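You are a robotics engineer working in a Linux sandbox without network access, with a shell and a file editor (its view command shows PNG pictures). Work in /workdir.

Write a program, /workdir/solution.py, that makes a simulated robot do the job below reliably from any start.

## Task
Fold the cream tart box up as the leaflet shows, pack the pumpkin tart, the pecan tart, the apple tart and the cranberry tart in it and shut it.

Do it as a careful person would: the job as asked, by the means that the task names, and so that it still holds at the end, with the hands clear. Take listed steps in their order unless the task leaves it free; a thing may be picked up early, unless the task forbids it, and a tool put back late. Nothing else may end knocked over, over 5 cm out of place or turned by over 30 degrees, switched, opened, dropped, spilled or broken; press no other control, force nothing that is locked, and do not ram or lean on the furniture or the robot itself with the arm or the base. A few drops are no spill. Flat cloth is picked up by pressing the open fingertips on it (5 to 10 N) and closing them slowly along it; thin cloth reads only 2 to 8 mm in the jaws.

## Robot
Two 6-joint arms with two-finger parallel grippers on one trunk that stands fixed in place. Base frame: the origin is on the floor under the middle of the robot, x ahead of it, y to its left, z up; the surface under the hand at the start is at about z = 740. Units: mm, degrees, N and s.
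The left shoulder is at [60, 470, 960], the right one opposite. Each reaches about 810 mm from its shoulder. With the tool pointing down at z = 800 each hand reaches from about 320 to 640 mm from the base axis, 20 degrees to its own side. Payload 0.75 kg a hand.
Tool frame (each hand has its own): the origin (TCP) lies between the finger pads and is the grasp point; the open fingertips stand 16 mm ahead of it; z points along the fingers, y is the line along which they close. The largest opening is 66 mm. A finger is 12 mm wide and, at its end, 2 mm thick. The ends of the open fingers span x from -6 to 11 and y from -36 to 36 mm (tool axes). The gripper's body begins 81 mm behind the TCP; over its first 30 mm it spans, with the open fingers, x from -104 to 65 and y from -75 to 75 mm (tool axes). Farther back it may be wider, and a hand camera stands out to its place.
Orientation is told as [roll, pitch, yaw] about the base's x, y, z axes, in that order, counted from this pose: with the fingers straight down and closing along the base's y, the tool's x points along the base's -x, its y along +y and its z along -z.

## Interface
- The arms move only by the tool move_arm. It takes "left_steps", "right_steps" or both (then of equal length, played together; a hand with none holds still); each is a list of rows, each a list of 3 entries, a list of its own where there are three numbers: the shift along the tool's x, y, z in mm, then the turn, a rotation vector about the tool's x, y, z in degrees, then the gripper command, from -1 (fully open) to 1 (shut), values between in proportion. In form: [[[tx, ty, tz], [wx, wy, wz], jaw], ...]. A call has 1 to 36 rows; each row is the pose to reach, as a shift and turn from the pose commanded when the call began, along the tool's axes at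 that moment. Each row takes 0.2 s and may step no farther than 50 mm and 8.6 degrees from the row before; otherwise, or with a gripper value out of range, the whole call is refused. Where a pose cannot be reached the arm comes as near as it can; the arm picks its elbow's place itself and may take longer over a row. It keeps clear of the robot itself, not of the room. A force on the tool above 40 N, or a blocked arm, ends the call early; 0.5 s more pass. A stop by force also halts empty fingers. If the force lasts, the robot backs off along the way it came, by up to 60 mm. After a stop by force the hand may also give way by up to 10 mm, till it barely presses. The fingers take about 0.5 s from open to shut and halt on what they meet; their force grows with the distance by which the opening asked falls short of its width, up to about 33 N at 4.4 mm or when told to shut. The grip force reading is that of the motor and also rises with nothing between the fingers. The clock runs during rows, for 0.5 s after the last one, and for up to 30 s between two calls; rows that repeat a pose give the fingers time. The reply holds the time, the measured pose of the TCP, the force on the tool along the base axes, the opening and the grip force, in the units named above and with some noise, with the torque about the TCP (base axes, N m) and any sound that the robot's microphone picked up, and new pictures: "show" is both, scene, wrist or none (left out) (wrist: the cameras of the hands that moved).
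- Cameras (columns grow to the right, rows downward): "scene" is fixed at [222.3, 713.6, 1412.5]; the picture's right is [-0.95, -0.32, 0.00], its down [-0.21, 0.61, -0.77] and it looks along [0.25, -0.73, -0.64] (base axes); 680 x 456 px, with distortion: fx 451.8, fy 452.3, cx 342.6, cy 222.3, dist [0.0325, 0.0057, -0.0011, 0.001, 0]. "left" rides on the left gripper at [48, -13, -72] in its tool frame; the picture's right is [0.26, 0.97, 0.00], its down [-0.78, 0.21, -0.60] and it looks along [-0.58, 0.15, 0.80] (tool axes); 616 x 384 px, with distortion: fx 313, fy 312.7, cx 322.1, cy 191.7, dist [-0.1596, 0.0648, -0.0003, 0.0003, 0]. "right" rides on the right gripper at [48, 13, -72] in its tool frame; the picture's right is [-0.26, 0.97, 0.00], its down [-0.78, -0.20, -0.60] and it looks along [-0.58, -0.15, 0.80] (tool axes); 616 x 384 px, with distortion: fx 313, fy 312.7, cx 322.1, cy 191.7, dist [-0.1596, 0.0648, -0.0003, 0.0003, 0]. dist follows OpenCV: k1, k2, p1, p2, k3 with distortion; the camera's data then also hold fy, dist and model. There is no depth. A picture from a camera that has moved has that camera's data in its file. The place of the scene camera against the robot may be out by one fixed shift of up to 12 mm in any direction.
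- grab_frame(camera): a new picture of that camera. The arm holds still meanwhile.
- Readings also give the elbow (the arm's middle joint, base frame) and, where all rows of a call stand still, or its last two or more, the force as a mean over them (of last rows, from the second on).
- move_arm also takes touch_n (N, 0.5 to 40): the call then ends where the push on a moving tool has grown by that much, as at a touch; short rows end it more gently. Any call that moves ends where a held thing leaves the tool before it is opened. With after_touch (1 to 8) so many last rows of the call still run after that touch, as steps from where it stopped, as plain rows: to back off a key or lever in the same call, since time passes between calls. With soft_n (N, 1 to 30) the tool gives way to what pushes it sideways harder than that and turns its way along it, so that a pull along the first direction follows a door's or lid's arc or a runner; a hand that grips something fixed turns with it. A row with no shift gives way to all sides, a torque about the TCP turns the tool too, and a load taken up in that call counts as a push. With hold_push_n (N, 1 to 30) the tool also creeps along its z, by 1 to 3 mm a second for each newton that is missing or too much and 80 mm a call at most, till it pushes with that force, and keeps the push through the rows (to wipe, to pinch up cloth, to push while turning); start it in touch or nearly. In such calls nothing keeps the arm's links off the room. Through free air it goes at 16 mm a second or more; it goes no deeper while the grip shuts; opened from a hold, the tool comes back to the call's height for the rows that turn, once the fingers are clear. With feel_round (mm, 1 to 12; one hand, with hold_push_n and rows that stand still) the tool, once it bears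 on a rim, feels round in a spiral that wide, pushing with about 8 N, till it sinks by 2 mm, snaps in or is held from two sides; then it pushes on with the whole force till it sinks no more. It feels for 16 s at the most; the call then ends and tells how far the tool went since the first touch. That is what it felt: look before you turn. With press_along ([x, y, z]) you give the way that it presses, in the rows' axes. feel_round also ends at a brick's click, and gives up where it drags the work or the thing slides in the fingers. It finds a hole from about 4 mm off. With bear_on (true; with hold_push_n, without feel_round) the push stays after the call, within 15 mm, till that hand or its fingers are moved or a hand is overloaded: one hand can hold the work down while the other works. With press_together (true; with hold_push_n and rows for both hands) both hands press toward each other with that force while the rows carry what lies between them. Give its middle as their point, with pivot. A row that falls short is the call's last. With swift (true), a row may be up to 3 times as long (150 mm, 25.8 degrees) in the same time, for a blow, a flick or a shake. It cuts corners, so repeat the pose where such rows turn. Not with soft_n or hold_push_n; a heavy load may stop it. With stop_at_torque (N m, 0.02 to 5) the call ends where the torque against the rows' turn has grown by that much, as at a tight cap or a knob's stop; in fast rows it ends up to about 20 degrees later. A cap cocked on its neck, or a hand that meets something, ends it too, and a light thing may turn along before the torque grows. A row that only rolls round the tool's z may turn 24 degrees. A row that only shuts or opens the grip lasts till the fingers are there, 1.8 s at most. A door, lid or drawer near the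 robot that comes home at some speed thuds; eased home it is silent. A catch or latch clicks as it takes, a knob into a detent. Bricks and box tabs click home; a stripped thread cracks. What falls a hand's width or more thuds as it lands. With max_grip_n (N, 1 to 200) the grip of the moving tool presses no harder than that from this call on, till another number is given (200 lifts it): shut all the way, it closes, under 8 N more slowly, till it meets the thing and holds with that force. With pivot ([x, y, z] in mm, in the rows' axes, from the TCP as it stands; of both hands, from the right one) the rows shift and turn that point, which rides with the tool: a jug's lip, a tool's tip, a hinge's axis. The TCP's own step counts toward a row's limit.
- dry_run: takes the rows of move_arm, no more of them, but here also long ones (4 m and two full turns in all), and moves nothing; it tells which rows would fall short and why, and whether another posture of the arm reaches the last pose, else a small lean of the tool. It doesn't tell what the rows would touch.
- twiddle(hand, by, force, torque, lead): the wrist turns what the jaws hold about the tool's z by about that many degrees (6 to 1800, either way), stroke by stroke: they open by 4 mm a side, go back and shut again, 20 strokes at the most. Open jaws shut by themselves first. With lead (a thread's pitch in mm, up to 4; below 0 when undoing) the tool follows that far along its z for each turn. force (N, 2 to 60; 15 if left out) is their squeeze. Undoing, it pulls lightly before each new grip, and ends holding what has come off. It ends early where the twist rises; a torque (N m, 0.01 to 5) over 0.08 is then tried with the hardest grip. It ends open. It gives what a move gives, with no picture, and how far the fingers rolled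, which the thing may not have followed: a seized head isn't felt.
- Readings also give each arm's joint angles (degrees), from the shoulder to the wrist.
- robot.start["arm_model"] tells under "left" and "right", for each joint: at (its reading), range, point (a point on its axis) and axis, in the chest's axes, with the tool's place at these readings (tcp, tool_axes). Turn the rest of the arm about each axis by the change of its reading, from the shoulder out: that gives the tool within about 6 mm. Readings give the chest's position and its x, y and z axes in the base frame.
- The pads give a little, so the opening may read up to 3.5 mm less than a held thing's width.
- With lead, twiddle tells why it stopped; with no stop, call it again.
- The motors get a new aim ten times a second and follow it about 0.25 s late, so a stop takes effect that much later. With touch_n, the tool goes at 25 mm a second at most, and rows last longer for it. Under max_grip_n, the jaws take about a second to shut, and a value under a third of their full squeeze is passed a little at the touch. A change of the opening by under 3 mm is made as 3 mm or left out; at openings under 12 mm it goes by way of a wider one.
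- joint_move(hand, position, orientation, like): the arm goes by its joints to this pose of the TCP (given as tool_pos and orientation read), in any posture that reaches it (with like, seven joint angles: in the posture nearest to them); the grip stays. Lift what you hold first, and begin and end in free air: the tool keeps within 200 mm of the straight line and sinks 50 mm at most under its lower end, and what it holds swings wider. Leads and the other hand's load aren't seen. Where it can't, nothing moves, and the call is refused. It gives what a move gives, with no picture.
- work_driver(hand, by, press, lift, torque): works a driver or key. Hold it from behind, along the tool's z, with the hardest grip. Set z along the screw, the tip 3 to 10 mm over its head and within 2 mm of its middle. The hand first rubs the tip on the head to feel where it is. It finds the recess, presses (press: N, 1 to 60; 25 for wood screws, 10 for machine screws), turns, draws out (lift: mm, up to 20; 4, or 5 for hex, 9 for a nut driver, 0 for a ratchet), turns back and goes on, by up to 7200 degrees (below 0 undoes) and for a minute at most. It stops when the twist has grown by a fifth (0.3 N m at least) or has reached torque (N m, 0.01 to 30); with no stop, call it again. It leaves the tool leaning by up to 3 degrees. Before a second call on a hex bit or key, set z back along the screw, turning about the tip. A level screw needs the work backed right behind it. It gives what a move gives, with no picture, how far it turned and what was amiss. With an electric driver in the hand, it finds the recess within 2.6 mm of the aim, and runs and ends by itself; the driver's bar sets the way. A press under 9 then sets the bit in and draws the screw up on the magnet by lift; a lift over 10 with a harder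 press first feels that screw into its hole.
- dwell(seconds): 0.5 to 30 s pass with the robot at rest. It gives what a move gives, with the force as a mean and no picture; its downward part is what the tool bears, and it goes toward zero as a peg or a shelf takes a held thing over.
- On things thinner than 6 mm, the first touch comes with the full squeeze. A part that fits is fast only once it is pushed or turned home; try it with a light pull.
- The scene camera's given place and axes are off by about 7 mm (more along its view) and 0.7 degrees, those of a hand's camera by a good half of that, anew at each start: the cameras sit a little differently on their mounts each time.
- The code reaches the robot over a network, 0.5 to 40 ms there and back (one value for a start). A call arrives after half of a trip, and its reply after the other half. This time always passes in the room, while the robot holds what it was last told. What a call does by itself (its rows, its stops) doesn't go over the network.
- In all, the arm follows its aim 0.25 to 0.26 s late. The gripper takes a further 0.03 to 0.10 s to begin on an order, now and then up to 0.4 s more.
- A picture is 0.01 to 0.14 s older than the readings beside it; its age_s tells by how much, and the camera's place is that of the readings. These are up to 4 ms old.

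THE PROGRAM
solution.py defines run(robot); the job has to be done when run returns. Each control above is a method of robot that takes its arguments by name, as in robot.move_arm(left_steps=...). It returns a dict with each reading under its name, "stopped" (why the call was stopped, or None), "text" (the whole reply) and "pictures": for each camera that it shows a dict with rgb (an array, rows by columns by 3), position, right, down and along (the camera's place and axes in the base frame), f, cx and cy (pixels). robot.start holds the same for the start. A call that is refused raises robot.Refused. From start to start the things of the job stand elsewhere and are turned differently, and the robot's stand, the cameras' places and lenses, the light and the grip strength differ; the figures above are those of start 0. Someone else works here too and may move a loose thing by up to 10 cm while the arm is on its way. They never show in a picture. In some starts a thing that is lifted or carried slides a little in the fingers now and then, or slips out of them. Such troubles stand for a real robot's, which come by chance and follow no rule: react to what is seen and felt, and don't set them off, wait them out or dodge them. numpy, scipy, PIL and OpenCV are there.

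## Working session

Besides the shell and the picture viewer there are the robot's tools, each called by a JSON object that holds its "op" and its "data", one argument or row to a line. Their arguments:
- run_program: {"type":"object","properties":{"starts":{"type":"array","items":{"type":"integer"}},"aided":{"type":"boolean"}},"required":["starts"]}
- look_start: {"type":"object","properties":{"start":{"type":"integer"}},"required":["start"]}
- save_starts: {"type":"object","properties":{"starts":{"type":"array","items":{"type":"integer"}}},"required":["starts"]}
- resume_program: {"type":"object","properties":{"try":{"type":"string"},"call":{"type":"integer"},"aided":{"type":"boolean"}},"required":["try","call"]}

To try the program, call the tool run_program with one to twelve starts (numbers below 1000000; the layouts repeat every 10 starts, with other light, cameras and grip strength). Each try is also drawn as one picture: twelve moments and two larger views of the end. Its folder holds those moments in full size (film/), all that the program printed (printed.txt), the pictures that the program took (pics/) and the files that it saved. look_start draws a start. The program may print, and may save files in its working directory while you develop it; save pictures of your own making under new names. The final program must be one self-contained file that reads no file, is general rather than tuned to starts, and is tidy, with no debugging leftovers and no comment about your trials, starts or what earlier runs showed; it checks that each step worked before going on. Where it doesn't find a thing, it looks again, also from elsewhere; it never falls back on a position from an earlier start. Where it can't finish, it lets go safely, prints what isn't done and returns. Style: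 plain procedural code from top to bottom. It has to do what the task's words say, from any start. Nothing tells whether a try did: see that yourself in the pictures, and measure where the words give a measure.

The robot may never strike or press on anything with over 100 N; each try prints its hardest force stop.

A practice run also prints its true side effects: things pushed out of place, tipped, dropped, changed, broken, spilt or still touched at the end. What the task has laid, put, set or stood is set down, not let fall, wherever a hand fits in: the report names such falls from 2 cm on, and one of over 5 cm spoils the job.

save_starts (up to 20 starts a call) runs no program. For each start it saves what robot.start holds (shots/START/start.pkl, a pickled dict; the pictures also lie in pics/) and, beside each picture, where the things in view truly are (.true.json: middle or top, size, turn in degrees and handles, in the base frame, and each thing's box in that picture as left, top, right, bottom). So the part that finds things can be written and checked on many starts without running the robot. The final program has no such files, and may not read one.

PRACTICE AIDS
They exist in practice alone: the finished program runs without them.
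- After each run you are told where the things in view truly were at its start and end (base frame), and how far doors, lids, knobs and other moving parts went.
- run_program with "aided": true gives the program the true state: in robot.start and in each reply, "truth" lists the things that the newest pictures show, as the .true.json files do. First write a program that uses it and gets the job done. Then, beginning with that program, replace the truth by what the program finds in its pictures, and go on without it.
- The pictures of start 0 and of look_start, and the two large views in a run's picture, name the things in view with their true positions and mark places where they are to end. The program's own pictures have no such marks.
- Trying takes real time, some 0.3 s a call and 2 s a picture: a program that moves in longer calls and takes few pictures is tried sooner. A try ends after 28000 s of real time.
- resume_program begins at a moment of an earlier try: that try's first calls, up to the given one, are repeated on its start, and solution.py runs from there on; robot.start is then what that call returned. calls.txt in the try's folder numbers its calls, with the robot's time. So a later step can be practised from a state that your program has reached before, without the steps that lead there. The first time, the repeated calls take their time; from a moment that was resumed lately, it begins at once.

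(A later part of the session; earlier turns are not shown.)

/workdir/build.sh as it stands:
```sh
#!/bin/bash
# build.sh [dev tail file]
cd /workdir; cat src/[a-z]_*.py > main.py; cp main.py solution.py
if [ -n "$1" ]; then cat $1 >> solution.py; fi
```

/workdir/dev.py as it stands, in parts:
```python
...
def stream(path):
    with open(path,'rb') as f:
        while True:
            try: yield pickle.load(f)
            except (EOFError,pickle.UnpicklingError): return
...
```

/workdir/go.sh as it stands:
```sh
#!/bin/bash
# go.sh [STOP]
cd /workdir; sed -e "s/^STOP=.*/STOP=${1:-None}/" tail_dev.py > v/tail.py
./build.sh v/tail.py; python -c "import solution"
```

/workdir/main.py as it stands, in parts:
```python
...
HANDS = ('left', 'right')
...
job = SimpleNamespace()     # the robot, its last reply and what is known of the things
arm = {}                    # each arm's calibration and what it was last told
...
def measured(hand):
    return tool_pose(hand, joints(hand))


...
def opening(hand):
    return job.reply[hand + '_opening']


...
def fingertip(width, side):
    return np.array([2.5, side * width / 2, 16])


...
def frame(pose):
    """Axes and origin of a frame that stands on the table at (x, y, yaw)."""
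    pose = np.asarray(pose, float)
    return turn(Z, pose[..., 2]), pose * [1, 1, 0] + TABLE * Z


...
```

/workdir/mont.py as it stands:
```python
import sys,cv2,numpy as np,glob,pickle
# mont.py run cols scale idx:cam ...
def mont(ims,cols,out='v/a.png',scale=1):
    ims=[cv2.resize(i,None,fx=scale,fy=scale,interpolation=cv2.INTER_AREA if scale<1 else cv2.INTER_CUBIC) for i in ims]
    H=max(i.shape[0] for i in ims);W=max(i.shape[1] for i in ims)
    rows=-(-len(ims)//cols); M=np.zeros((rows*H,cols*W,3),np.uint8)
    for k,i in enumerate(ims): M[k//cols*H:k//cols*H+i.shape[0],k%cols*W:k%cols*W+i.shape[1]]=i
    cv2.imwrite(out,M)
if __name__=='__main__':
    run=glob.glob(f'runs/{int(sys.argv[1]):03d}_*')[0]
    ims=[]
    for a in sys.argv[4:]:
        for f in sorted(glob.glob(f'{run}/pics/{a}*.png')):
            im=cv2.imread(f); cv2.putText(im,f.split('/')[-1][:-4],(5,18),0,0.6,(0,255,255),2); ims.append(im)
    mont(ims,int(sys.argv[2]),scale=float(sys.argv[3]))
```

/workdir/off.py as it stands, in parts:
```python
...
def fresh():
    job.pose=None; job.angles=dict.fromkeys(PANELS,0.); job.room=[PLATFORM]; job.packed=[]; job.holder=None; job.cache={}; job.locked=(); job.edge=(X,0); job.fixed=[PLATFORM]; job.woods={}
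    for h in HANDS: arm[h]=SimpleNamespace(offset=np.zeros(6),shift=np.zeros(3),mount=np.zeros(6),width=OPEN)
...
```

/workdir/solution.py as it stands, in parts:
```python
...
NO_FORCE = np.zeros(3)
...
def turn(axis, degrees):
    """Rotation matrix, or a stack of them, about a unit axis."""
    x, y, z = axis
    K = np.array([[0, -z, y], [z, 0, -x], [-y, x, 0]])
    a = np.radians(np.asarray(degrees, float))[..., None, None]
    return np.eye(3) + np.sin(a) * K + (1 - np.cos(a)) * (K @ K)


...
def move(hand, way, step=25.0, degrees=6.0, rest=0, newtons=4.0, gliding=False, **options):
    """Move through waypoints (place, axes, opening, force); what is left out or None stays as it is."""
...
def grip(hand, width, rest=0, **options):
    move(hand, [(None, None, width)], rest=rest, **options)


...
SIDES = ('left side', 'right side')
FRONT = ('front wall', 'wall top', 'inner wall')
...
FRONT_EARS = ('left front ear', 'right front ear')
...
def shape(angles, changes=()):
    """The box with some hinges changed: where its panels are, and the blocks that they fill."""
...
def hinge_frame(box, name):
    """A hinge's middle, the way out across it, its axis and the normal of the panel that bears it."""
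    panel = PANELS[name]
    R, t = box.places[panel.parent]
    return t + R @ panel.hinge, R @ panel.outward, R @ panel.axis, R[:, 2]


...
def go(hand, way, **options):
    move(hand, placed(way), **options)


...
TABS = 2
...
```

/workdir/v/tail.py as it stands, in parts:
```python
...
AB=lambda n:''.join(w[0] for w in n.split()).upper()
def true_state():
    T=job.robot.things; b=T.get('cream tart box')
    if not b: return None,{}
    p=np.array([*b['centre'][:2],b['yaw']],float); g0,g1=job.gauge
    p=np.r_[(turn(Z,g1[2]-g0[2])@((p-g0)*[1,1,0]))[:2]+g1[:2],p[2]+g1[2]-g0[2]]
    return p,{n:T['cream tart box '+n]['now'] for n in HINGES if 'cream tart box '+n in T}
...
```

View /workdir/v/e0.png

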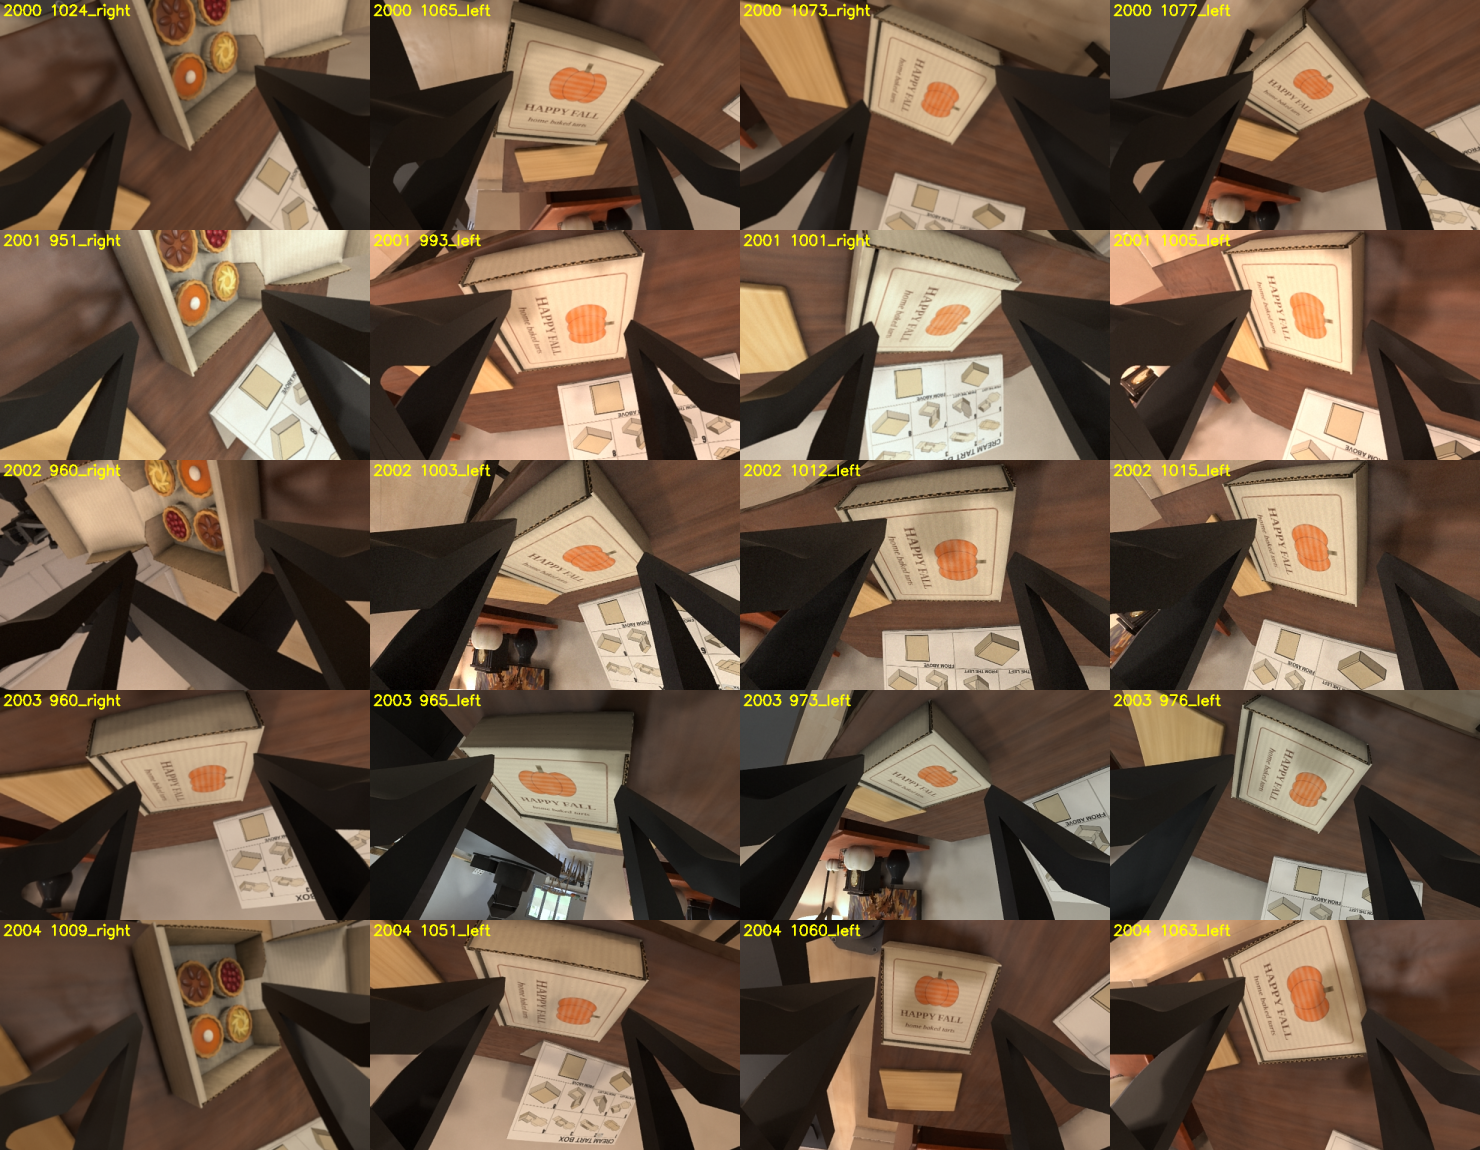

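View /workdir/v/e1.png

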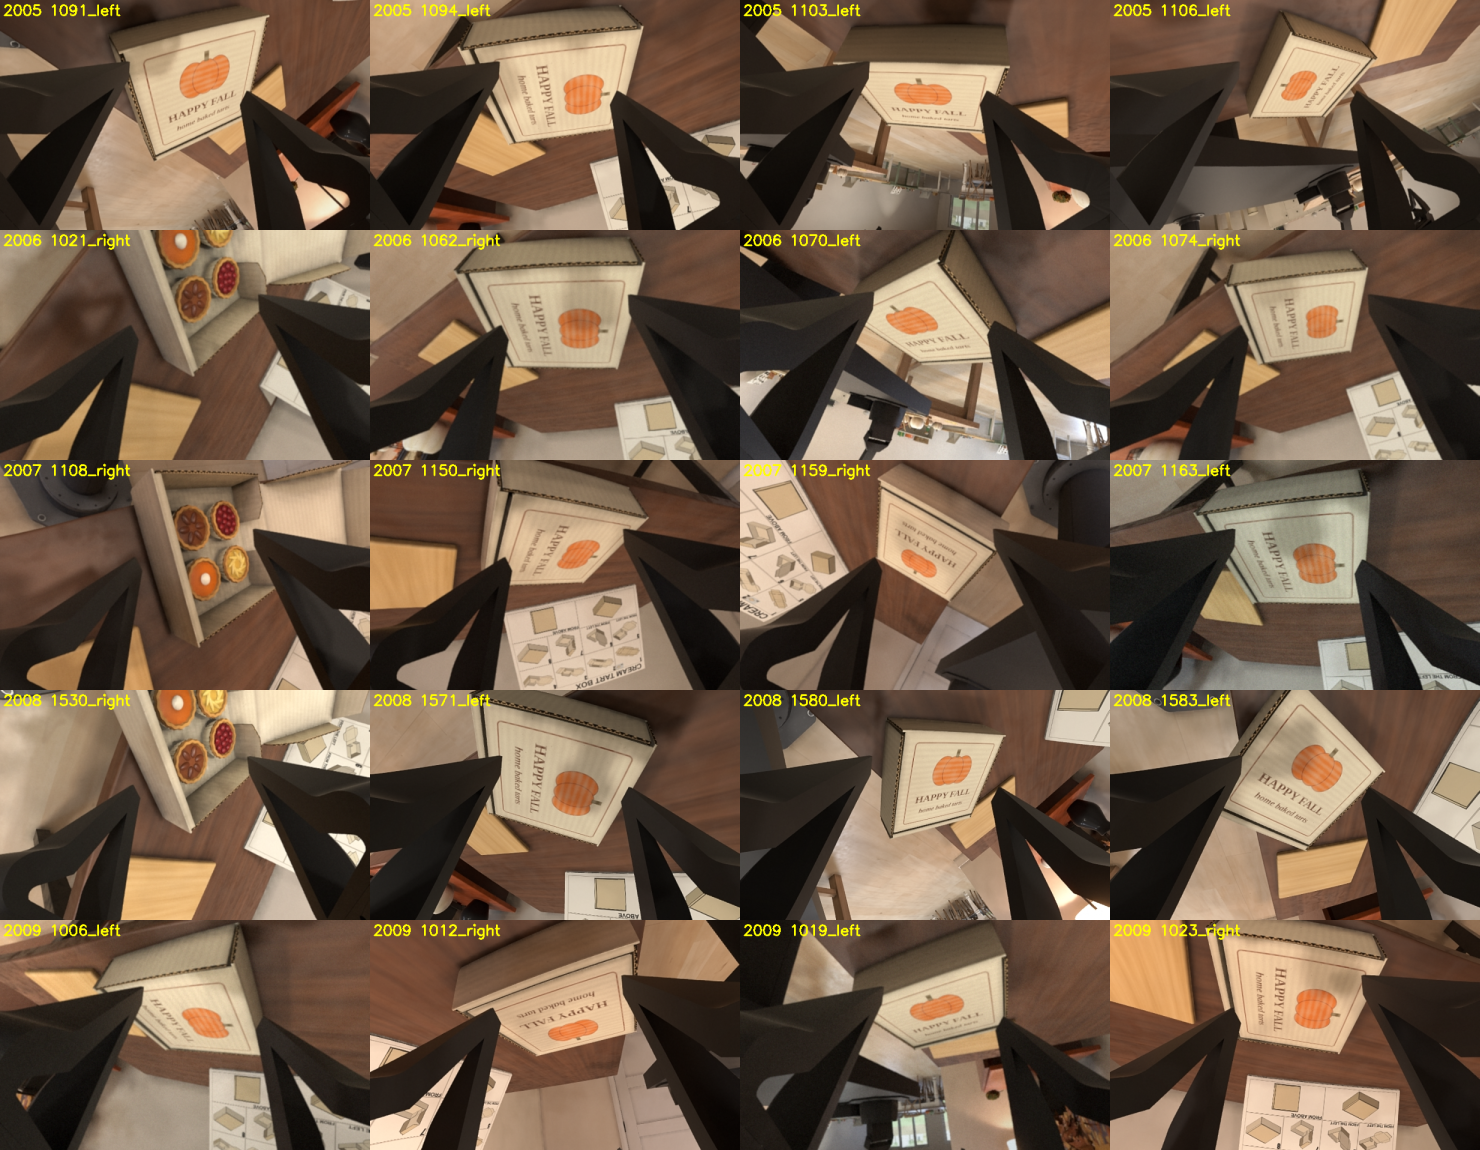

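```bash
cd /workdir; python - <<'E'
import glob,cv2
from mont import mont
ims=[]
for s in (2003,2005,2009):
    P=sorted(glob.glob(f'runs/098_start{s}/pics/*.png'),key=lambda p:int(p.split('/')[-1].split('_')[0]))
    for i in (-9,-8,-7,-6):
        im=cv2.imread(P[i]); cv2.putText(im,f'{s} '+P[i].split('/')[-1][:-4],(5,25),0,0.8,(0,255,255),2); ims.append(im)
mont(ims,4,scale=0.6)
for r in ('098_start2008','097_start1008','097_start1005','098_start2003'):
    L=[l.split() for l in open(f'runs/{r}/calls.txt')]
    print(r,' '.join(f"{l[0]}:{float(l[1])-float(p[1]):.0f}" for p,l in zip(L,L[1:]) if l[3]=='dwell' and float(l[1])-float(p[1])>1.9))
E
```

```text
098_start2008 115:3 145:9 212:8 260:4 306:4 352:4 399:4 535:4 586:6 589:2 749:6 752:3 911:6 914:2 1056:2 1100:4 1127:4 1162:4 1196:6 1243:6 1271:6 1469:2 1492:4
097_start1008 116:2 147:9 210:9 266:4 311:4 359:4 405:4 529:4 580:6 583:2 752:6 755:2 884:6 887:2 1054:6 1057:2 1178:2 1230:4 1267:6 1314:6 1342:6 1553:2 1576:4
097_start1005 110:2 151:8 180:2 232:9 257:4 303:4 349:4 375:4 559:4 624:6 627:2 774:6 777:2 898:4 953:6 986:6 1015:6 1179:2 1202:4
098_start2003 94:2 118:8 147:3 172:8 197:4 241:4 268:4 299:4 412:2 437:4 491:6 494:2 601:4 629:6 679:6 707:6 866:3 889:4
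```

View /workdir/v/a.png

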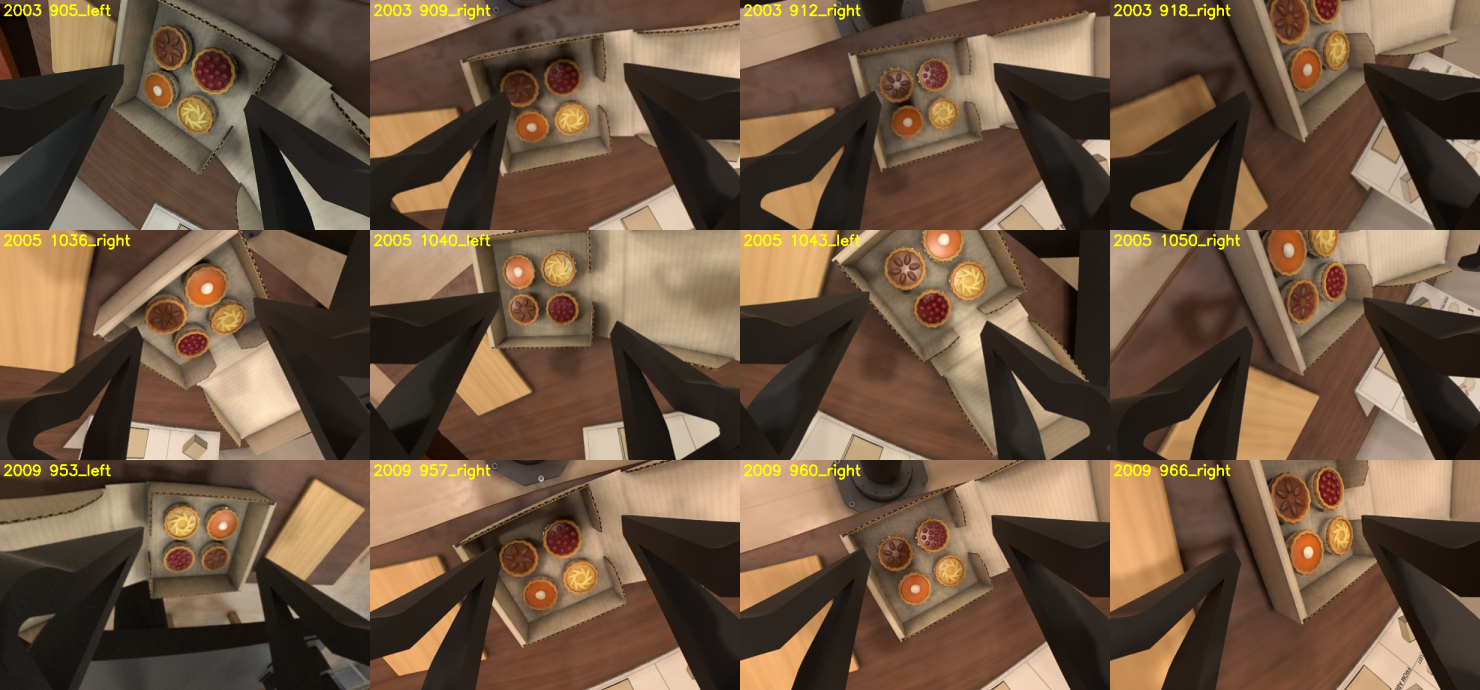

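```bash
cd /workdir; cp solution.py v/final_098.py; rm -rf v/src_098; cp -r src v/src_098; for r in runs/096_start10*; do echo == $r; awk '/^12 /{p=1} /^14 /{p=0} p' $r/out.txt | grep -E 'hand|rolled|clicks|look|carry|Trying' | cut -c1-170; done
```

```text
== runs/096_start100
   carry [414.1 148.3 -17.1] [380.  50.  -6.] n 468
   look 2 [381.2  48.4  -5.7] err [-0.6 -0.1 -0.7]  n 485
   hand right cost 0.0 clear 18 posture 0 n 485
   look 2 [384.4  48.3  -5.3] err [ 0.6 -0.3 -0.4] FW 20/17 WT 53/64 n 524
   hand right cost 0.0 clear 18 posture 0 n 524
      rolled [1.5 1.3 0.7] FW 89 WT 97 IW 63 n 545
      clicks 2 n 557
   look 2 [384.7  48.6  -5.7] err [ 0.9 -0.  -0.7] FW 90/90 WT 102/81! IW 85/98! LFE 99/90! RFE 79/90! n 570
== runs/096_start101
   hand right cost 3.0 clear 18 posture 0 n 494
   look 2 [386.2  36.9 -19.3] err [ 0.4 -1.   0.6] FW 26/23 WT 72/70 IW 2/7 RS 90/90 n 532
   hand right cost 2.0 clear 13 posture 0 n 532
      rolled [5.1 3.9 3.6] FW 89 WT 90 IW 72 n 552
      clicks 2 n 564
   look 2 [389.7  39.6 -17.1] err [ 0.9  0.8 -0.2] FW 90/90 WT 93/84 IW 85/95 RFE 95/90! n 575
== runs/096_start102
   carry [403.4 151.7 -16.3] [380.  25. -18.] n 475
   look 2 [381.3  27.8 -17. ] err [ 0.7  1.1 -0.7]  n 494
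   hand right cost 3.0 clear 18 posture 0 n 494
   look 2 [381.8  27.6 -16.8] err [ 0.3  0.9 -0.5] FW 20/19 WT 65/65 IW 21/23 n 534
   hand right cost 2.0 clear 13 posture 0 n 534
      rolled [5.2 1.6 3.7] FW 89 WT 82 IW 84 n 556
      clicks 2 n 565
   look 4 [384.9  28.9 -14.4] err [ 0.3  1.3 -0.1] FW 90/90 WT 95/80! IW 84/99! LFE 79/90! n 584
== runs/096_start103
   carry [364.7 111.9 -18.4] [340.  50. -18.] n 424
   look 2 [340.3  51.5 -17.2] err [-0.9  0.2  0.1]  n 442
   hand right cost 3.0 clear 18 posture 0 n 442
   look 2 [340.3  51.4 -17.4] err [-0.9  0.1 -0.1] FW 25/23 WT 66/65 n 482
   hand right cost 2.0 clear 11 posture 0 n 482
      rolled [1.7 0.2 1.2] FW 89 WT 97 IW 62 n 502
      clicks 0 n 514
      rolled [ 1.7 -0.8  1.2] FW 89 WT 74 IW 96 n 524
      clicks 2 n 533
   look 2 [339.2  48.9 -17.3] err [-1.1  1.6 -0.1] FW 90/90 WT 96/80! IW 83/99! LFE 85/90! RFE 84/90! n 546
== runs/096_start104
   hand right cost 0.0 clear 18 posture 0 n 473
   look 2 [377.7  -6.6  40.8] err [1.9 0.3 0.4] FW 25/23 WT 65/62 IW 12/17 n 511
   hand right cost 0.0 clear 18 posture 0 n 511
      rolled [-1.6  1.9 -0.5] FW 89 WT 98 IW 61 RFE 90 n 533
      clicks 0 n 545
      rolled [-1.6  2.9 -0.5] FW 89 WT 98 IW 62 RFE 90 n 553
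      clicks 0 n 565
      rolled [-1.6  2.9 -0.5] FW 89 WT 90 IW 73 RFE 90 n 573
      clicks 2 n 585
   look 4 [376.9  -5.5  41.1] err [1.1 0.4 0.7] FW 90/90 WT 91/82 IW 88/97 LFE 95/90! RFE 80/90! n 605
== runs/096_start105
   carry [320.6 144.8   4.3] [340.  75.   6.] n 505
   look 2 [340.2  75.4   5.9] err [0.5 0.2 0.3]  n 523
   hand right cost 0.0 clear 18 posture 0 n 523
   look 2 [339.5  77.8   6.2] err [-0.2  0.6 -0.5] FW 23/22 WT 63/62 n 559
   hand right cost 0.0 clear 16 posture 0 n 559
      rolled [1.1 0.1 0.5] FW 89 WT 98 IW 61 n 579
      clicks 0 n 591
      rolled [1.1 0.1 0.5] FW 89 WT 97 IW 62 n 601
      clicks 2 n 613
   look 4 [339.2  77.7   5.8] err [-0.5  1.6  0.1] FW 90/90 WT 101/81! IW 78/98! LFE 85/90! n 633
== runs/096_start106
   carry [358.5 162.    4.3] [360.  50.   6.] n 507
   look 2 [361.4  48.5   6. ] err [ 0.3 -0.4  0.1]  n 525
   hand right cost 0.0 clear 18 posture 0 n 525
   look 2 [360.6  51.3   6.1] err [-0.5  0.4  0.3] FW 25/24 WT 61/64 n 564
   hand right cost 0.0 clear 16 posture 0 n 564
      rolled [-1.  -1.8  0.8] FW 89 WT 98 IW 61 n 585
      clicks 0 n 597
      rolled [-0.  -1.8  0.8] FW 89 WT 98 IW 61 n 605
      clicks 0 n 617
      rolled [-0.  -1.8  0.8] FW 89 WT 97 IW 62 n 625
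      clicks 0 n 637
   look 4 [360.4  49.5   7. ] err [0.3 0.7 0.1] FW 53/52 WT 82/71 IW 32/45! n 658
   carry [360.4  49.5   7. ] [360.  25.  18.] n 658
   look 2 [361.   22.6  17.8] err [-0.  -0.2 -0.1] IW 32/45! n 677
   hand right cost 0.0 clear 18 posture 0 n 677
   look 2 [361.1  23.2  17.9] err [ 0.1 -0.7  0. ] FW 25/23 WT 70/68 IW 20/24 n 715
   hand right cost 0.0 clear 18 posture 0 n 715
      rolled [-0.3  1.1 -0.1] FW 89 WT 88 IW 74 LBE 85 n 735
      clicks 0 n 747
      rolled [-0.3  2.1 -0.1] FW 89 WT 96 IW 63 LBE 83 RBE 85 n 755
      clicks 2 n 767
   look 4 [360.6  27.5  18.1] err [-0.5  1.7  0.2] FW 90/90 WT 87/80 IW 91/99 LFE 84/90! LBE 85/83 RFE 95/90! RBE 85/84 n 788
== runs/096_start107
   carry [412.5 170.5  -5.7] [400.  25. -18.] n 507
   look 2 [400.5  26.6 -17.6] err [-0.3  0.4 -0.6]  n 527
   hand right cost 3.0 clear 18 posture 0 n 527
   look 3 [400.6  29.6 -17.4] err [-0.1  0.3 -0.4] FW 18/16 WT 53/57 IW 33/32 n 567
   hand right cost 2.0 clear 10 posture 0 n 567
      rolled [3.9 2.1 3.4] FW 89 WT 81 IW 86 n 589
      clicks 2 n 598
   look 2 [404.3  31.4 -15.3] err [ 0.6  1.1 -0.3] FW 90/90 WT 96/80! IW 83/99! LFE 94/90! RFE 79/90! n 611
== runs/096_start108
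   hand right cost 3.0 clear 10 posture 0 n 563
   look 2 [315.9 111.5  31.1] err [ 0.2 -0.  -0.3] FW 25/23 WT 68/66 n 599
   carry [315.9 111.5  31.1] [340.  75.  18.] n 599
   look 2 [339.9  75.2  17.8] err [-0.1 -0.5 -0.6]  n 620
   hand right cost 0.0 clear 18 posture 0 n 620
      rolled [0.9 1.4 0.6] FW 89 WT 96 IW 64 n 645
      clicks 0 n 657
      rolled [0.9 2.4 0.6] FW 89 WT 97 IW 62 n 665
      clicks 2 n 677
   look 4 [340.9  76.9  17.8] err [-0.1  1.2 -0.6] FW 89/90 WT 81/81 IW 98/98 LFE 93/90 RFE 94/90! n 698
== runs/096_start109
   carry [409.3 140.6 -17.8] [360.  25.  42.] n 473
   look 2 [360.2  27.1  41.5] err [ 0.8  1.5 -1. ]  n 492
   hand right cost 0.0 clear 18 posture 0 n 492
   look 2 [360.9  27.1  41.8] err [ 0.5  1.5 -0.6] FW 20/18 WT 65/53! IW 21/37! n 529
   hand right cost 0.0 clear 18 posture 0 n 529
      rolled [-0.9  1.7  0.5] FW 89 WT 90 IW 72 RFE 90 n 548
      clicks 2 n 557
   look 2 [359.6  30.1  42.2] err [ 0.2  2.5 -0.3] FW 90/90 WT 102/80! IW 77/99! LFE 85/90! RFE 78/90! n 568
```

```bash
cd /workdir; cat > t72.py <<'E'
# the lock's rows: opening, grip force, clicks, fingertip heights
import sys,glob,dev,numpy as np
from off import *
for pre in sys.argv[1:]:
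  for run in sorted(glob.glob(f'runs/{pre}*')):
    fresh(); line=None; J=None
    for d in dev.stream(run+'/log.pkl'):
        if 'job' in d:
            J=d['job']; vars(job).update(J[0])
            for h in HANDS: arm[h]=SimpleNamespace(**J[1][h])
        r=d['r']; kw=d.get('kw') or {}
        if d['tag']=='peek' and line is None and J and last=='s13':
            T=d['things']; line=f"{run[-4:]} {d['n']} WT {T['cream tart box wall top']['now']:.0f} "
        elif d['tag']=='s13' and line is not None and 'max_grip_n' in kw:
            h='left' if 'left_steps' in kw else 'right'; job.reply=r; P,R=measured(h); w=opening(h); Q,t=frame(job.pose)
            tips=sorted([((P+R@fingertip(w,s)-t)@Q)[1:] for s in (1,-1)],key=lambda v:v[0])
            line+=f"|{w:.0f}"+'*'*r['text'].lower().count('click')+f" {tips[0][1]:.0f},{tips[1][1]:.0f} z{r[h+'_force'][2]:.0f}"
        elif line is not None and d['tag']=='s13': print(line); line=None
        if d['call']!='mark': last=d['tag']
E
python t72.py 096
```

```text
Traceback (most recent call last):
  File "/workdir/t72.py", line 10, in <module>
    for h in HANDS: arm[h]=SimpleNamespace(**J[1][h])
                                             ~~~~^^^
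KeyError: 'left'
```

```bash
cd /workdir; sed -i "s/if 'job' in d:/if 'job' in d and d['job'][1]:/" t72.py; python t72.py 096
```

```text
t100 545 WT 97 |19 21,21 z6|18 21,23 z-3|15 21,24 z-2|14 21,25 z-3|12 22,24 z5|12 22,23 z3|13 22,21 z4|9 22,22 z-0|10 21,23 z-5|9** 21,21 z5|8 21,21 z-3
t101 552 WT 90 |17 24,24 z9|14 24,26 z-2|12 24,26 z-0|14 23,27 z-3|12 24,26 z6|11 24,25 z3|11 24,23 z4|9 24,25 z0|11 23,25 z-5|9** 23,23 z4|9 23,23 z1
t102 556 WT 82 |15 20,21 z9|9 20,21 z1|12 20,22 z-1|14 19,23 z-1|11 19,21 z7|9 19,19 z6|9** 19,18 z6|8 18,19 z-1
t103 502 WT 97 |19 23,24 z7|18 23,25 z-3|18 23,27 z-2|18 23,28 z-3|17 25,28 z3|17 27,28 z8|19 27,25 z6|17 27,28 z4|16 27,29 z2|17 27,28 z8|17 27,28 z7
t103 524 WT 74 |8 17,17 z6|9 16,17 z-5|12 15,17 z-5|14 15,19 z-5|11 16,17 z3|8 16,16 z2|9** 16,15 z4|8 16,16 z-3
t104 533 WT 98 |20 20,21 z9|19 20,23 z0|19 20,24 z-3|18 21,26 z3|18 22,25 z-2|18 24,25 z11|20 25,23 z9|18 25,26 z3|18 25,28 z1|18 26,27 z13|18 26,27 z13
t104 553 WT 98 |21 17,18 z8|20 17,19 z-2|20 17,21 z-3|20 17,23 z4|19 20,23 z-5|19 21,22 z10|21 21,19 z10|16 21,21 z-0|15 20,23 z-2|15 21,22 z10|15 21,22 z10
t104 573 WT 90 |19 15,16 z6|12 15,17 z3|12 16,18 z-2|14 15,19 z6|12 16,18 z-3|12 17,17 z6|10 17,16 z7|9 16,16 z-0|10 16,17 z-5|9 15,16 z5|9 15,16 z4
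t105 579 WT 98 |20 21,22 z8|19 21,23 z-6|19 21,25 z-3|19 21,26 z-4|18 23,26 z3|18 25,25 z6|20 25,23 z4|18 25,25 z1|17 25,28 z2|17 26,26 z6|17 26,26 z6
t105 601 WT 97 |20 19,20 z4|16 19,21 z0|13 19,22 z-0|14 19,23 z-3|12 20,22 z5|12 20,20 z5|9 20,19 z7|8 19,19 z-1|10 18,19 z-8|8** 18,18 z3|8 18,18 z2
t106 585 WT 98 |20 21,22 z13|19 21,24 z0|19 21,25 z-4|18 21,26 z-0|18 23,26 z8|18 24,25 z8|20 24,22 z9|18 24,25 z4|18 24,27 z2|18 25,26 z10|18 25,26 z10
t106 605 WT 98 |21 18,18 z7|20 17,20 z-2|20 17,21 z-1|20 17,23 z0|19 20,23 z10|20 21,21 z8|22 21,18 z8|19 21,21 z4|18 21,24 z3|19 21,22 z10|19 21,22 z11
t106 625 WT 97 |21 17,18 z7|20 17,19 z0|20 17,21 z0|20 17,22 z-0|19 19,22 z8|20 19,19 z8|22 19,17 z8|18 19,19 z4|17 19,21 z1|17 19,20 z9|17 19,20 z8
t106 697 WT 133 
t106 701 WT 61 
t106 735 WT 88 |19 18,19 z4|18 18,20 z-2|18 18,22 z-4|18 18,23 z-2|18 20,23 z5|17 22,23 z8|19 23,21 z6|17 22,23 z0|16 22,25 z-1|16 24,24 z8|16 24,24 z8
t106 755 WT 96 |20 20,21 z4|16 20,22 z-5|13 20,23 z-3|14 20,24 z-2|12 21,23 z3|12 21,22 z3|12 22,21 z3|9 22,22 z0|10 21,22 z-2|9 20,21 z2|9** 20,21 z-1
t107 589 WT 81 |8 21,21 z6|9 21,22 z-2|12 20,22 z-2|14 20,23 z-3|10 20,21 z5|8 20,20 z4|9** 20,19 z3|8 19,19 z-1
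t108 645 WT 96 |20 19,20 z7|20 19,21 z-1|19 19,23 z-0|19 19,24 z-0|18 21,24 z7|19 22,23 z10|21 22,20 z7|19 22,23 z3|18 22,25 z-1|18 22,23 z9|18 22,23 z9
t108 665 WT 97 |21 18,19 z4|18 18,21 z-0|15 18,21 z-1|15 18,22 z-1|14 19,21 z5|14 19,19 z6|15 19,18 z6|10 18,19 z-1|10 17,19 z-2|9** 17,18 z3|8 17,18 z2
t109 548 WT 90 |8 19,19 z4|9 18,19 z-4|11 18,20 z-10|13 18,22 z-6|10 19,20 z-7|8 19,19 z2|9** 19,18 z2|8 18,19 z-2
```

```bash
cd /workdir; cat > exp1.py <<'E'

def show(label,hand):
    tag=job.robot.tag; job.robot.tag='peek'; job.robot.grab_frame(camera='scene'); job.robot.tag=tag; p,A=true_state()
    Q,t=frame(p if p is not None else job.pose); P,R=measured(hand); w=opening(hand); T=job.robot.things
    tips=sorted([((P+R@fingertip(w,s)-t)@Q)[1:] for s in (1,-1)],key=lambda v:v[0])
    print('    ',label,'w %.1f g %.0f'%(w,job.reply[hand+'_finger_force']),'lean %.0f'%np.degrees(np.arcsin(R[:,2]@Q[:,1])),'tips',*[np.round(v).astype(int) for v in tips],'F',np.round(job.reply[hand+'_force']@Q).astype(int),
          ' '.join(f'{AB(n)} {A[n]:.0f}' for n in FRONT+SIDES+FRONT_EARS if n in A and 'cream tart box '+n in job.robot.fresh),'z',[T['cream tart box '+n]['centre'][2] for n in FRONT[:2]],'c',job.clicks,job.robot.n)
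def check(step,finished): raise SystemExit
E
cat > exp2.py <<'E'
def lock_front(hand):
    show('rolled',hand)
    grip(hand, 0, rest=2, max_grip_n=200); show('shut',hand)
    _, outward, axis, _ = (frame(job.pose)[0] @ v for v in hinge_frame(shape(job.angles), 'front wall'))
    p, R = measured(hand)
    side = np.sign(R[:, 1] @ outward)
    pivot = p + R @ fingertip(opening(hand), side)
    arm[hand].p, arm[hand].R, arm[hand].force = p, R, NO_FORCE
    for newtons, out in ((33, 5), (30, 10), (33, 14), (30, 7), (33, 0), (30, -8), (20, 0), (19, 7), (20, 0)):
        Q = turn(axis, -out) @ R
        move(hand, [(pivot - Q @ fingertip(opening(hand), side), Q)], degrees=2, rest=1, max_grip_n=newtons); show(f'{newtons} {out}',hand)
        if job.clicks >= TABS:
            break
    move(hand, [(pivot - R @ fingertip(opening(hand), side), R)], degrees=2, max_grip_n=200)
    grip(hand, 35, rest=2)
E
cat > ex.sh <<'E'
#!/bin/bash
# ex.sh variant.py : dev build with an experiment appended
cd /workdir; ./go.sh 14; sed 's/raise SystemExit/raise KeyError("end")/' exp1.py >> solution.py; cat $1 >> solution.py; python -c "import solution"
E
chmod +x ex.sh; ./ex.sh exp2.py; for s in 103 104 105 106 108; do grep '^13 ' runs/096_start$s/out.txt; done; sed -n 562,566p runs/096_start106/calls.txt
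```

```text
13 roll the inner wall in and lock it n 482 t 924
13 roll the inner wall in and lock it n 511 t 986
13 roll the inner wall in and lock it n 559 t 970
13 roll the inner wall in and lock it n 564 t 1048
13 roll the inner wall in and lock it n 599 t 1064
562 1047.5 s move_arm
563 1048.5 s dwell
564 1048.6 s grab_frame
565 1053.6 s joint_move
566 1056.6 s joint_move
```

{"op": "resume_program", "data": {
  "try": "096_start106",
  "call": 564,
  "aided": true
}}

```text
start 106: the program ran to its end; ended at 1098 s after 27 calls; force stops 0; side effects: none; picture: runs/099_start106/film.png
truly, at the start (base frame, mm): cream tart box middle [419.0, 138.0, 741.0], turned 62.0 degrees; pumpkin tart middle [526.0, -133.0, 762.0], turned -38.0 degrees; cream tart box inside top [418.0, 139.0, 743.0], turned 62.0 degrees; pecan tart middle [594.0, -185.0, 762.0], turned 2.0 degrees; apple tart middle [585.0, -57.0, 762.0], turned 42.0 degrees; cranberry tart middle [653.0, -109.0, 762.0], turned 82.0 degrees; cream tart box back wall middle [325.0, 188.0, 741.0], turned to -0.0 degrees (shut 90.0, open 0.0); cream tart box right back ear middle [375.0, 283.0, 741.0], turned to 0.0 degrees (shut 90.0, open 0.0); cream tart box right side middle [470.0, 233.0, 741.0], turned to -0.0 degrees (shut 90.0, open 0.0); cream tart box left back ear middle [275.0, 94.0, 741.0], turned to 0.0 degrees (shut 90.0, open 0.0); cream tart box left side middle [369.0, 43.0, 741.0], turned to -0.0 degrees (shut 90.0, open 0.0); cream tart box lid middle [234.0, 236.0, 741.0], turned to 0.0 degrees (shut 90.0, open 0.0); cream tart box right lid wing middle [277.0, 323.0, 741.0], turned to 0.0 degrees (shut 90.0, open 0.0); cream tart box front wall middle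 [514.0, 88.0, 741.0], turned to -0.0 degrees (shut 90.0, open 0.0); cream tart box right front ear middle [564.0, 182.0, 741.0], turned to -0.0 degrees (shut 90.0, open 0.0); cream tart box left lid wing middle [186.0, 152.0, 741.0], turned to 0.0 degrees (shut 90.0, open 0.0)
truly, at the end (base frame, mm): cream tart box middle [360.0, 52.0, 742.0], turned 6.0 degrees; pumpkin tart middle [526.0, -133.0, 762.0], turned -38.0 degrees; cream tart box inside top [360.0, 54.0, 743.0], turned 6.0 degrees; pecan tart middle [594.0, -185.0, 762.0], turned 2.0 degrees; apple tart middle [585.0, -57.0, 762.0], turned 42.0 degrees; cranberry tart middle [653.0, -109.0, 762.0], turned 82.0 degrees; cream tart box inner wall middle [373.0, -68.0, 793.0], turned to 11.9 degrees (shut 90.0, open 0.0); cream tart box right back ear middle [403.0, 135.0, 766.0], turned to 91.4 degrees (shut 90.0, open 0.0); cream tart box left back ear middle [298.0, 124.0, 767.0], turned to 90.4 degrees (shut 90.0, open 0.0); cream tart box back wall middle [348.0, 159.0, 741.0], turned to -0.0 degrees (shut 90.0, open 0.0); cream tart box wall top middle [374.0, -75.0, 765.0], turned to 70.9 degrees (shut 90.0, open 0.0); cream tart box right side middle [440.0, 61.0, 767.0], turned to 91.9 degrees (shut 90.0, open 0.0); cream tart box left side middle [279.0, 43.0, 767.0], turned to 90.2 degrees (shut 90.0, open 0.0); cream tart box right front ear middle [420.0, -21.0, 766.0], turned to 88.6 degrees (shut 90.0, open 0.0); cream tart box front wall middle [372.0, -52.0, 752.0], turned to 23.2 degrees (shut 90.0, open 0.0); cream tart box left front ear middle [317.0, -33.0, 767.0], turned to 86.9 degrees (shut 90.0, open 0.0)
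truly, parts that move: cream tart box back wall turns from 90 (shut) to 0 (open) degrees: -0 at the start, -0.1 to 0.3 on the way, -0 at the end; cream tart box right back ear turns from 90 (shut) to 0 (open) degrees: 0 at the start, -75.5 to 159.5 on the way, 91.4 at the end; cream tart box right side turns from 90 (shut) to 0 (open) degrees: -0 at the start, -0 to 160 on the way, 91.9 at the end; cream tart box left back ear turns from 90 (shut) to 0 (open) degrees: 0 at the start, -71.8 to 158.1 on the way, 90.4 at the end; cream tart box left side turns from 90 (shut) to 0 (open) degrees: -0 at the start, -0 to 158.8 on the way, 90.2 at the end; cream tart box lid turns from 90 (shut) to 0 (open) degrees: 0 at the start, 0 to 0.1 on the way, -0 at the end; cream tart box right lid wing turns from 90 (shut) to 0 (open) degrees: 0 at the start, 0 to 0.2 on the way, 0.1 at the end; cream tart box front wall turns from 90 (shut) to 0 (open) degrees: -0 at the start, -0.1 to 90.5 on the way, 23.2 at the end
```

```bash
cd /workdir; cat $(ls -d runs/* | tail -1)/out.txt | cut -c1-190 | grep -v '^  File\|^    [a-z^~]'
```

```text
resumed /workdir/runs/096_start106/marks.pkl step13 564 off 0.30
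13 roll the inner wall in and lock it n 564 t 1049
  > crease the wall top top None
   hand right cost 0.0 clear 18 posture 0 n 564
      hold [-0.9 -0.2 -0.2] FW -0 WT 140 IW 8 n 583
      hold [ 0.1 -0.2 -0.2] FW 45 IW 7 n 587
Traceback (most recent call last):
KeyError: 'end'
calls 591 robot s 1098.5 real s 97 cpu 2 01:50:26
```

```bash
cd /workdir; cat >> exp1.py <<'E'
_list=list_steps
def list_steps():
    s=_list(); s[12].tried.append(('none',np.eye(3))); return s
E
./ex.sh exp2.py; cat > o.sh <<'E'
cd /workdir; cat $(ls -d runs/* | tail -1)/out.txt | cut -c1-190 | grep -v '^  File\|^    [a-z^~]\|^ *[~^]\|Traceback\|^resumed\|^13 '
E
chmod +x o.sh
```

```text
(no output)
```

{"op": "resume_program", "data": {
  "try": "096_start106",
  "call": 564,
  "aided": true
}}

```text
start 106: the program ran to its end; ended at 1166 s after 110 calls; force stops 0; side effects: none; picture: runs/100_start106/film.png
truly, at the start (base frame, mm): cream tart box middle [419.0, 138.0, 741.0], turned 62.0 degrees; pumpkin tart middle [526.0, -133.0, 762.0], turned -38.0 degrees; cream tart box inside top [418.0, 139.0, 743.0], turned 62.0 degrees; pecan tart middle [594.0, -185.0, 762.0], turned 2.0 degrees; apple tart middle [585.0, -57.0, 762.0], turned 42.0 degrees; cranberry tart middle [653.0, -109.0, 762.0], turned 82.0 degrees; cream tart box back wall middle [325.0, 188.0, 741.0], turned to -0.0 degrees (shut 90.0, open 0.0); cream tart box right back ear middle [375.0, 283.0, 741.0], turned to 0.0 degrees (shut 90.0, open 0.0); cream tart box right side middle [470.0, 233.0, 741.0], turned to -0.0 degrees (shut 90.0, open 0.0); cream tart box left back ear middle [275.0, 94.0, 741.0], turned to 0.0 degrees (shut 90.0, open 0.0); cream tart box left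 side middle [369.0, 43.0, 741.0], turned to -0.0 degrees (shut 90.0, open 0.0); cream tart box lid middle [234.0, 236.0, 741.0], turned to 0.0 degrees (shut 90.0, open 0.0); cream tart box right lid wing middle [277.0, 323.0, 741.0], turned to 0.0 degrees (shut 90.0, open 0.0); cream tart box front wall middle [514.0, 88.0, 741.0], turned to -0.0 degrees (shut 90.0, open 0.0); cream tart box right front ear middle [564.0, 182.0, 741.0], turned to -0.0 degrees (shut 90.0, open 0.0); cream tart box left lid wing middle [186.0, 152.0, 741.0], turned to 0.0 degrees (shut 90.0, open 0.0)
truly, at the end (base frame, mm): cream tart box middle [357.0, 50.0, 742.0], turned 6.0 degrees; pumpkin tart middle [526.0, -133.0, 762.0], turned -38.0 degrees; cream tart box inside top [357.0, 52.0, 743.0], turned 6.0 degrees; pecan tart middle [594.0, -185.0, 762.0], turned 2.0 degrees; apple tart middle [585.0, -57.0, 762.0], turned 42.0 degrees; cranberry tart middle [653.0, -109.0, 762.0], turned 82.0 degrees; cream tart box wall top middle [366.0, -28.0, 793.0], turned to 80.8 degrees (shut 90.0, open 0.0); cream tart box inner wall middle [365.0, -24.0, 768.0], turned to 98.3 degrees (shut 90.0, open 0.0); cream tart box front wall middle [366.0, -31.0, 767.0], turned to 89.5 degrees (shut 90.0, open 0.0); cream tart box right front ear middle [417.0, -22.0, 766.0], turned to 89.6 degrees (shut 90.0, open 0.0); cream tart box left back ear middle [296.0, 121.0, 767.0], turned to 90.8 degrees (shut 90.0, open 0.0); cream tart box right back ear middle [400.0, 133.0, 766.0], turned to 91.3 degrees (shut 90.0, open 0.0); cream tart box left front ear middle [314.0, -34.0, 767.0], turned to 89.6 degrees (shut 90.0, open 0.0); cream tart box back wall middle [345.0, 156.0, 742.0], turned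 to -0.0 degrees (shut 90.0, open 0.0); cream tart box left side middle [276.0, 41.0, 767.0], turned to 90.5 degrees (shut 90.0, open 0.0); cream tart box right side middle [437.0, 59.0, 767.0], turned to 91.3 degrees (shut 90.0, open 0.0)
truly, parts that move: cream tart box back wall turns from 90 (shut) to 0 (open) degrees: -0 at the start, -0 to 0.1 on the way, -0 at the end; cream tart box right back ear turns from 90 (shut) to 0 (open) degrees: 0 at the start, 0 to 91.4 on the way, 91.3 at the end; cream tart box right side turns from 90 (shut) to 0 (open) degrees: -0 at the start, -0 to 91.9 on the way, 91.3 at the end; cream tart box left back ear turns from 90 (shut) to 0 (open) degrees: 0 at the start, 0 to 90.8 on the way, 90.8 at the end; cream tart box left side turns from 90 (shut) to 0 (open) degrees: -0 at the start, -0 to 90.8 on the way, 90.5 at the end; cream tart box lid turns from 90 (shut) to 0 (open) degrees: 0 at the start, 0 to 0 on the way, 0 at the end; cream tart box right lid wing turns from 90 (shut) to 0 (open) degrees: 0 at the start, 0 to 0 on the way, 0 at the end; cream tart box front wall turns from 90 (shut) to 0 (open) degrees: -0 at the start, -0 to 90.5 on the way, 89.5 at the end
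```

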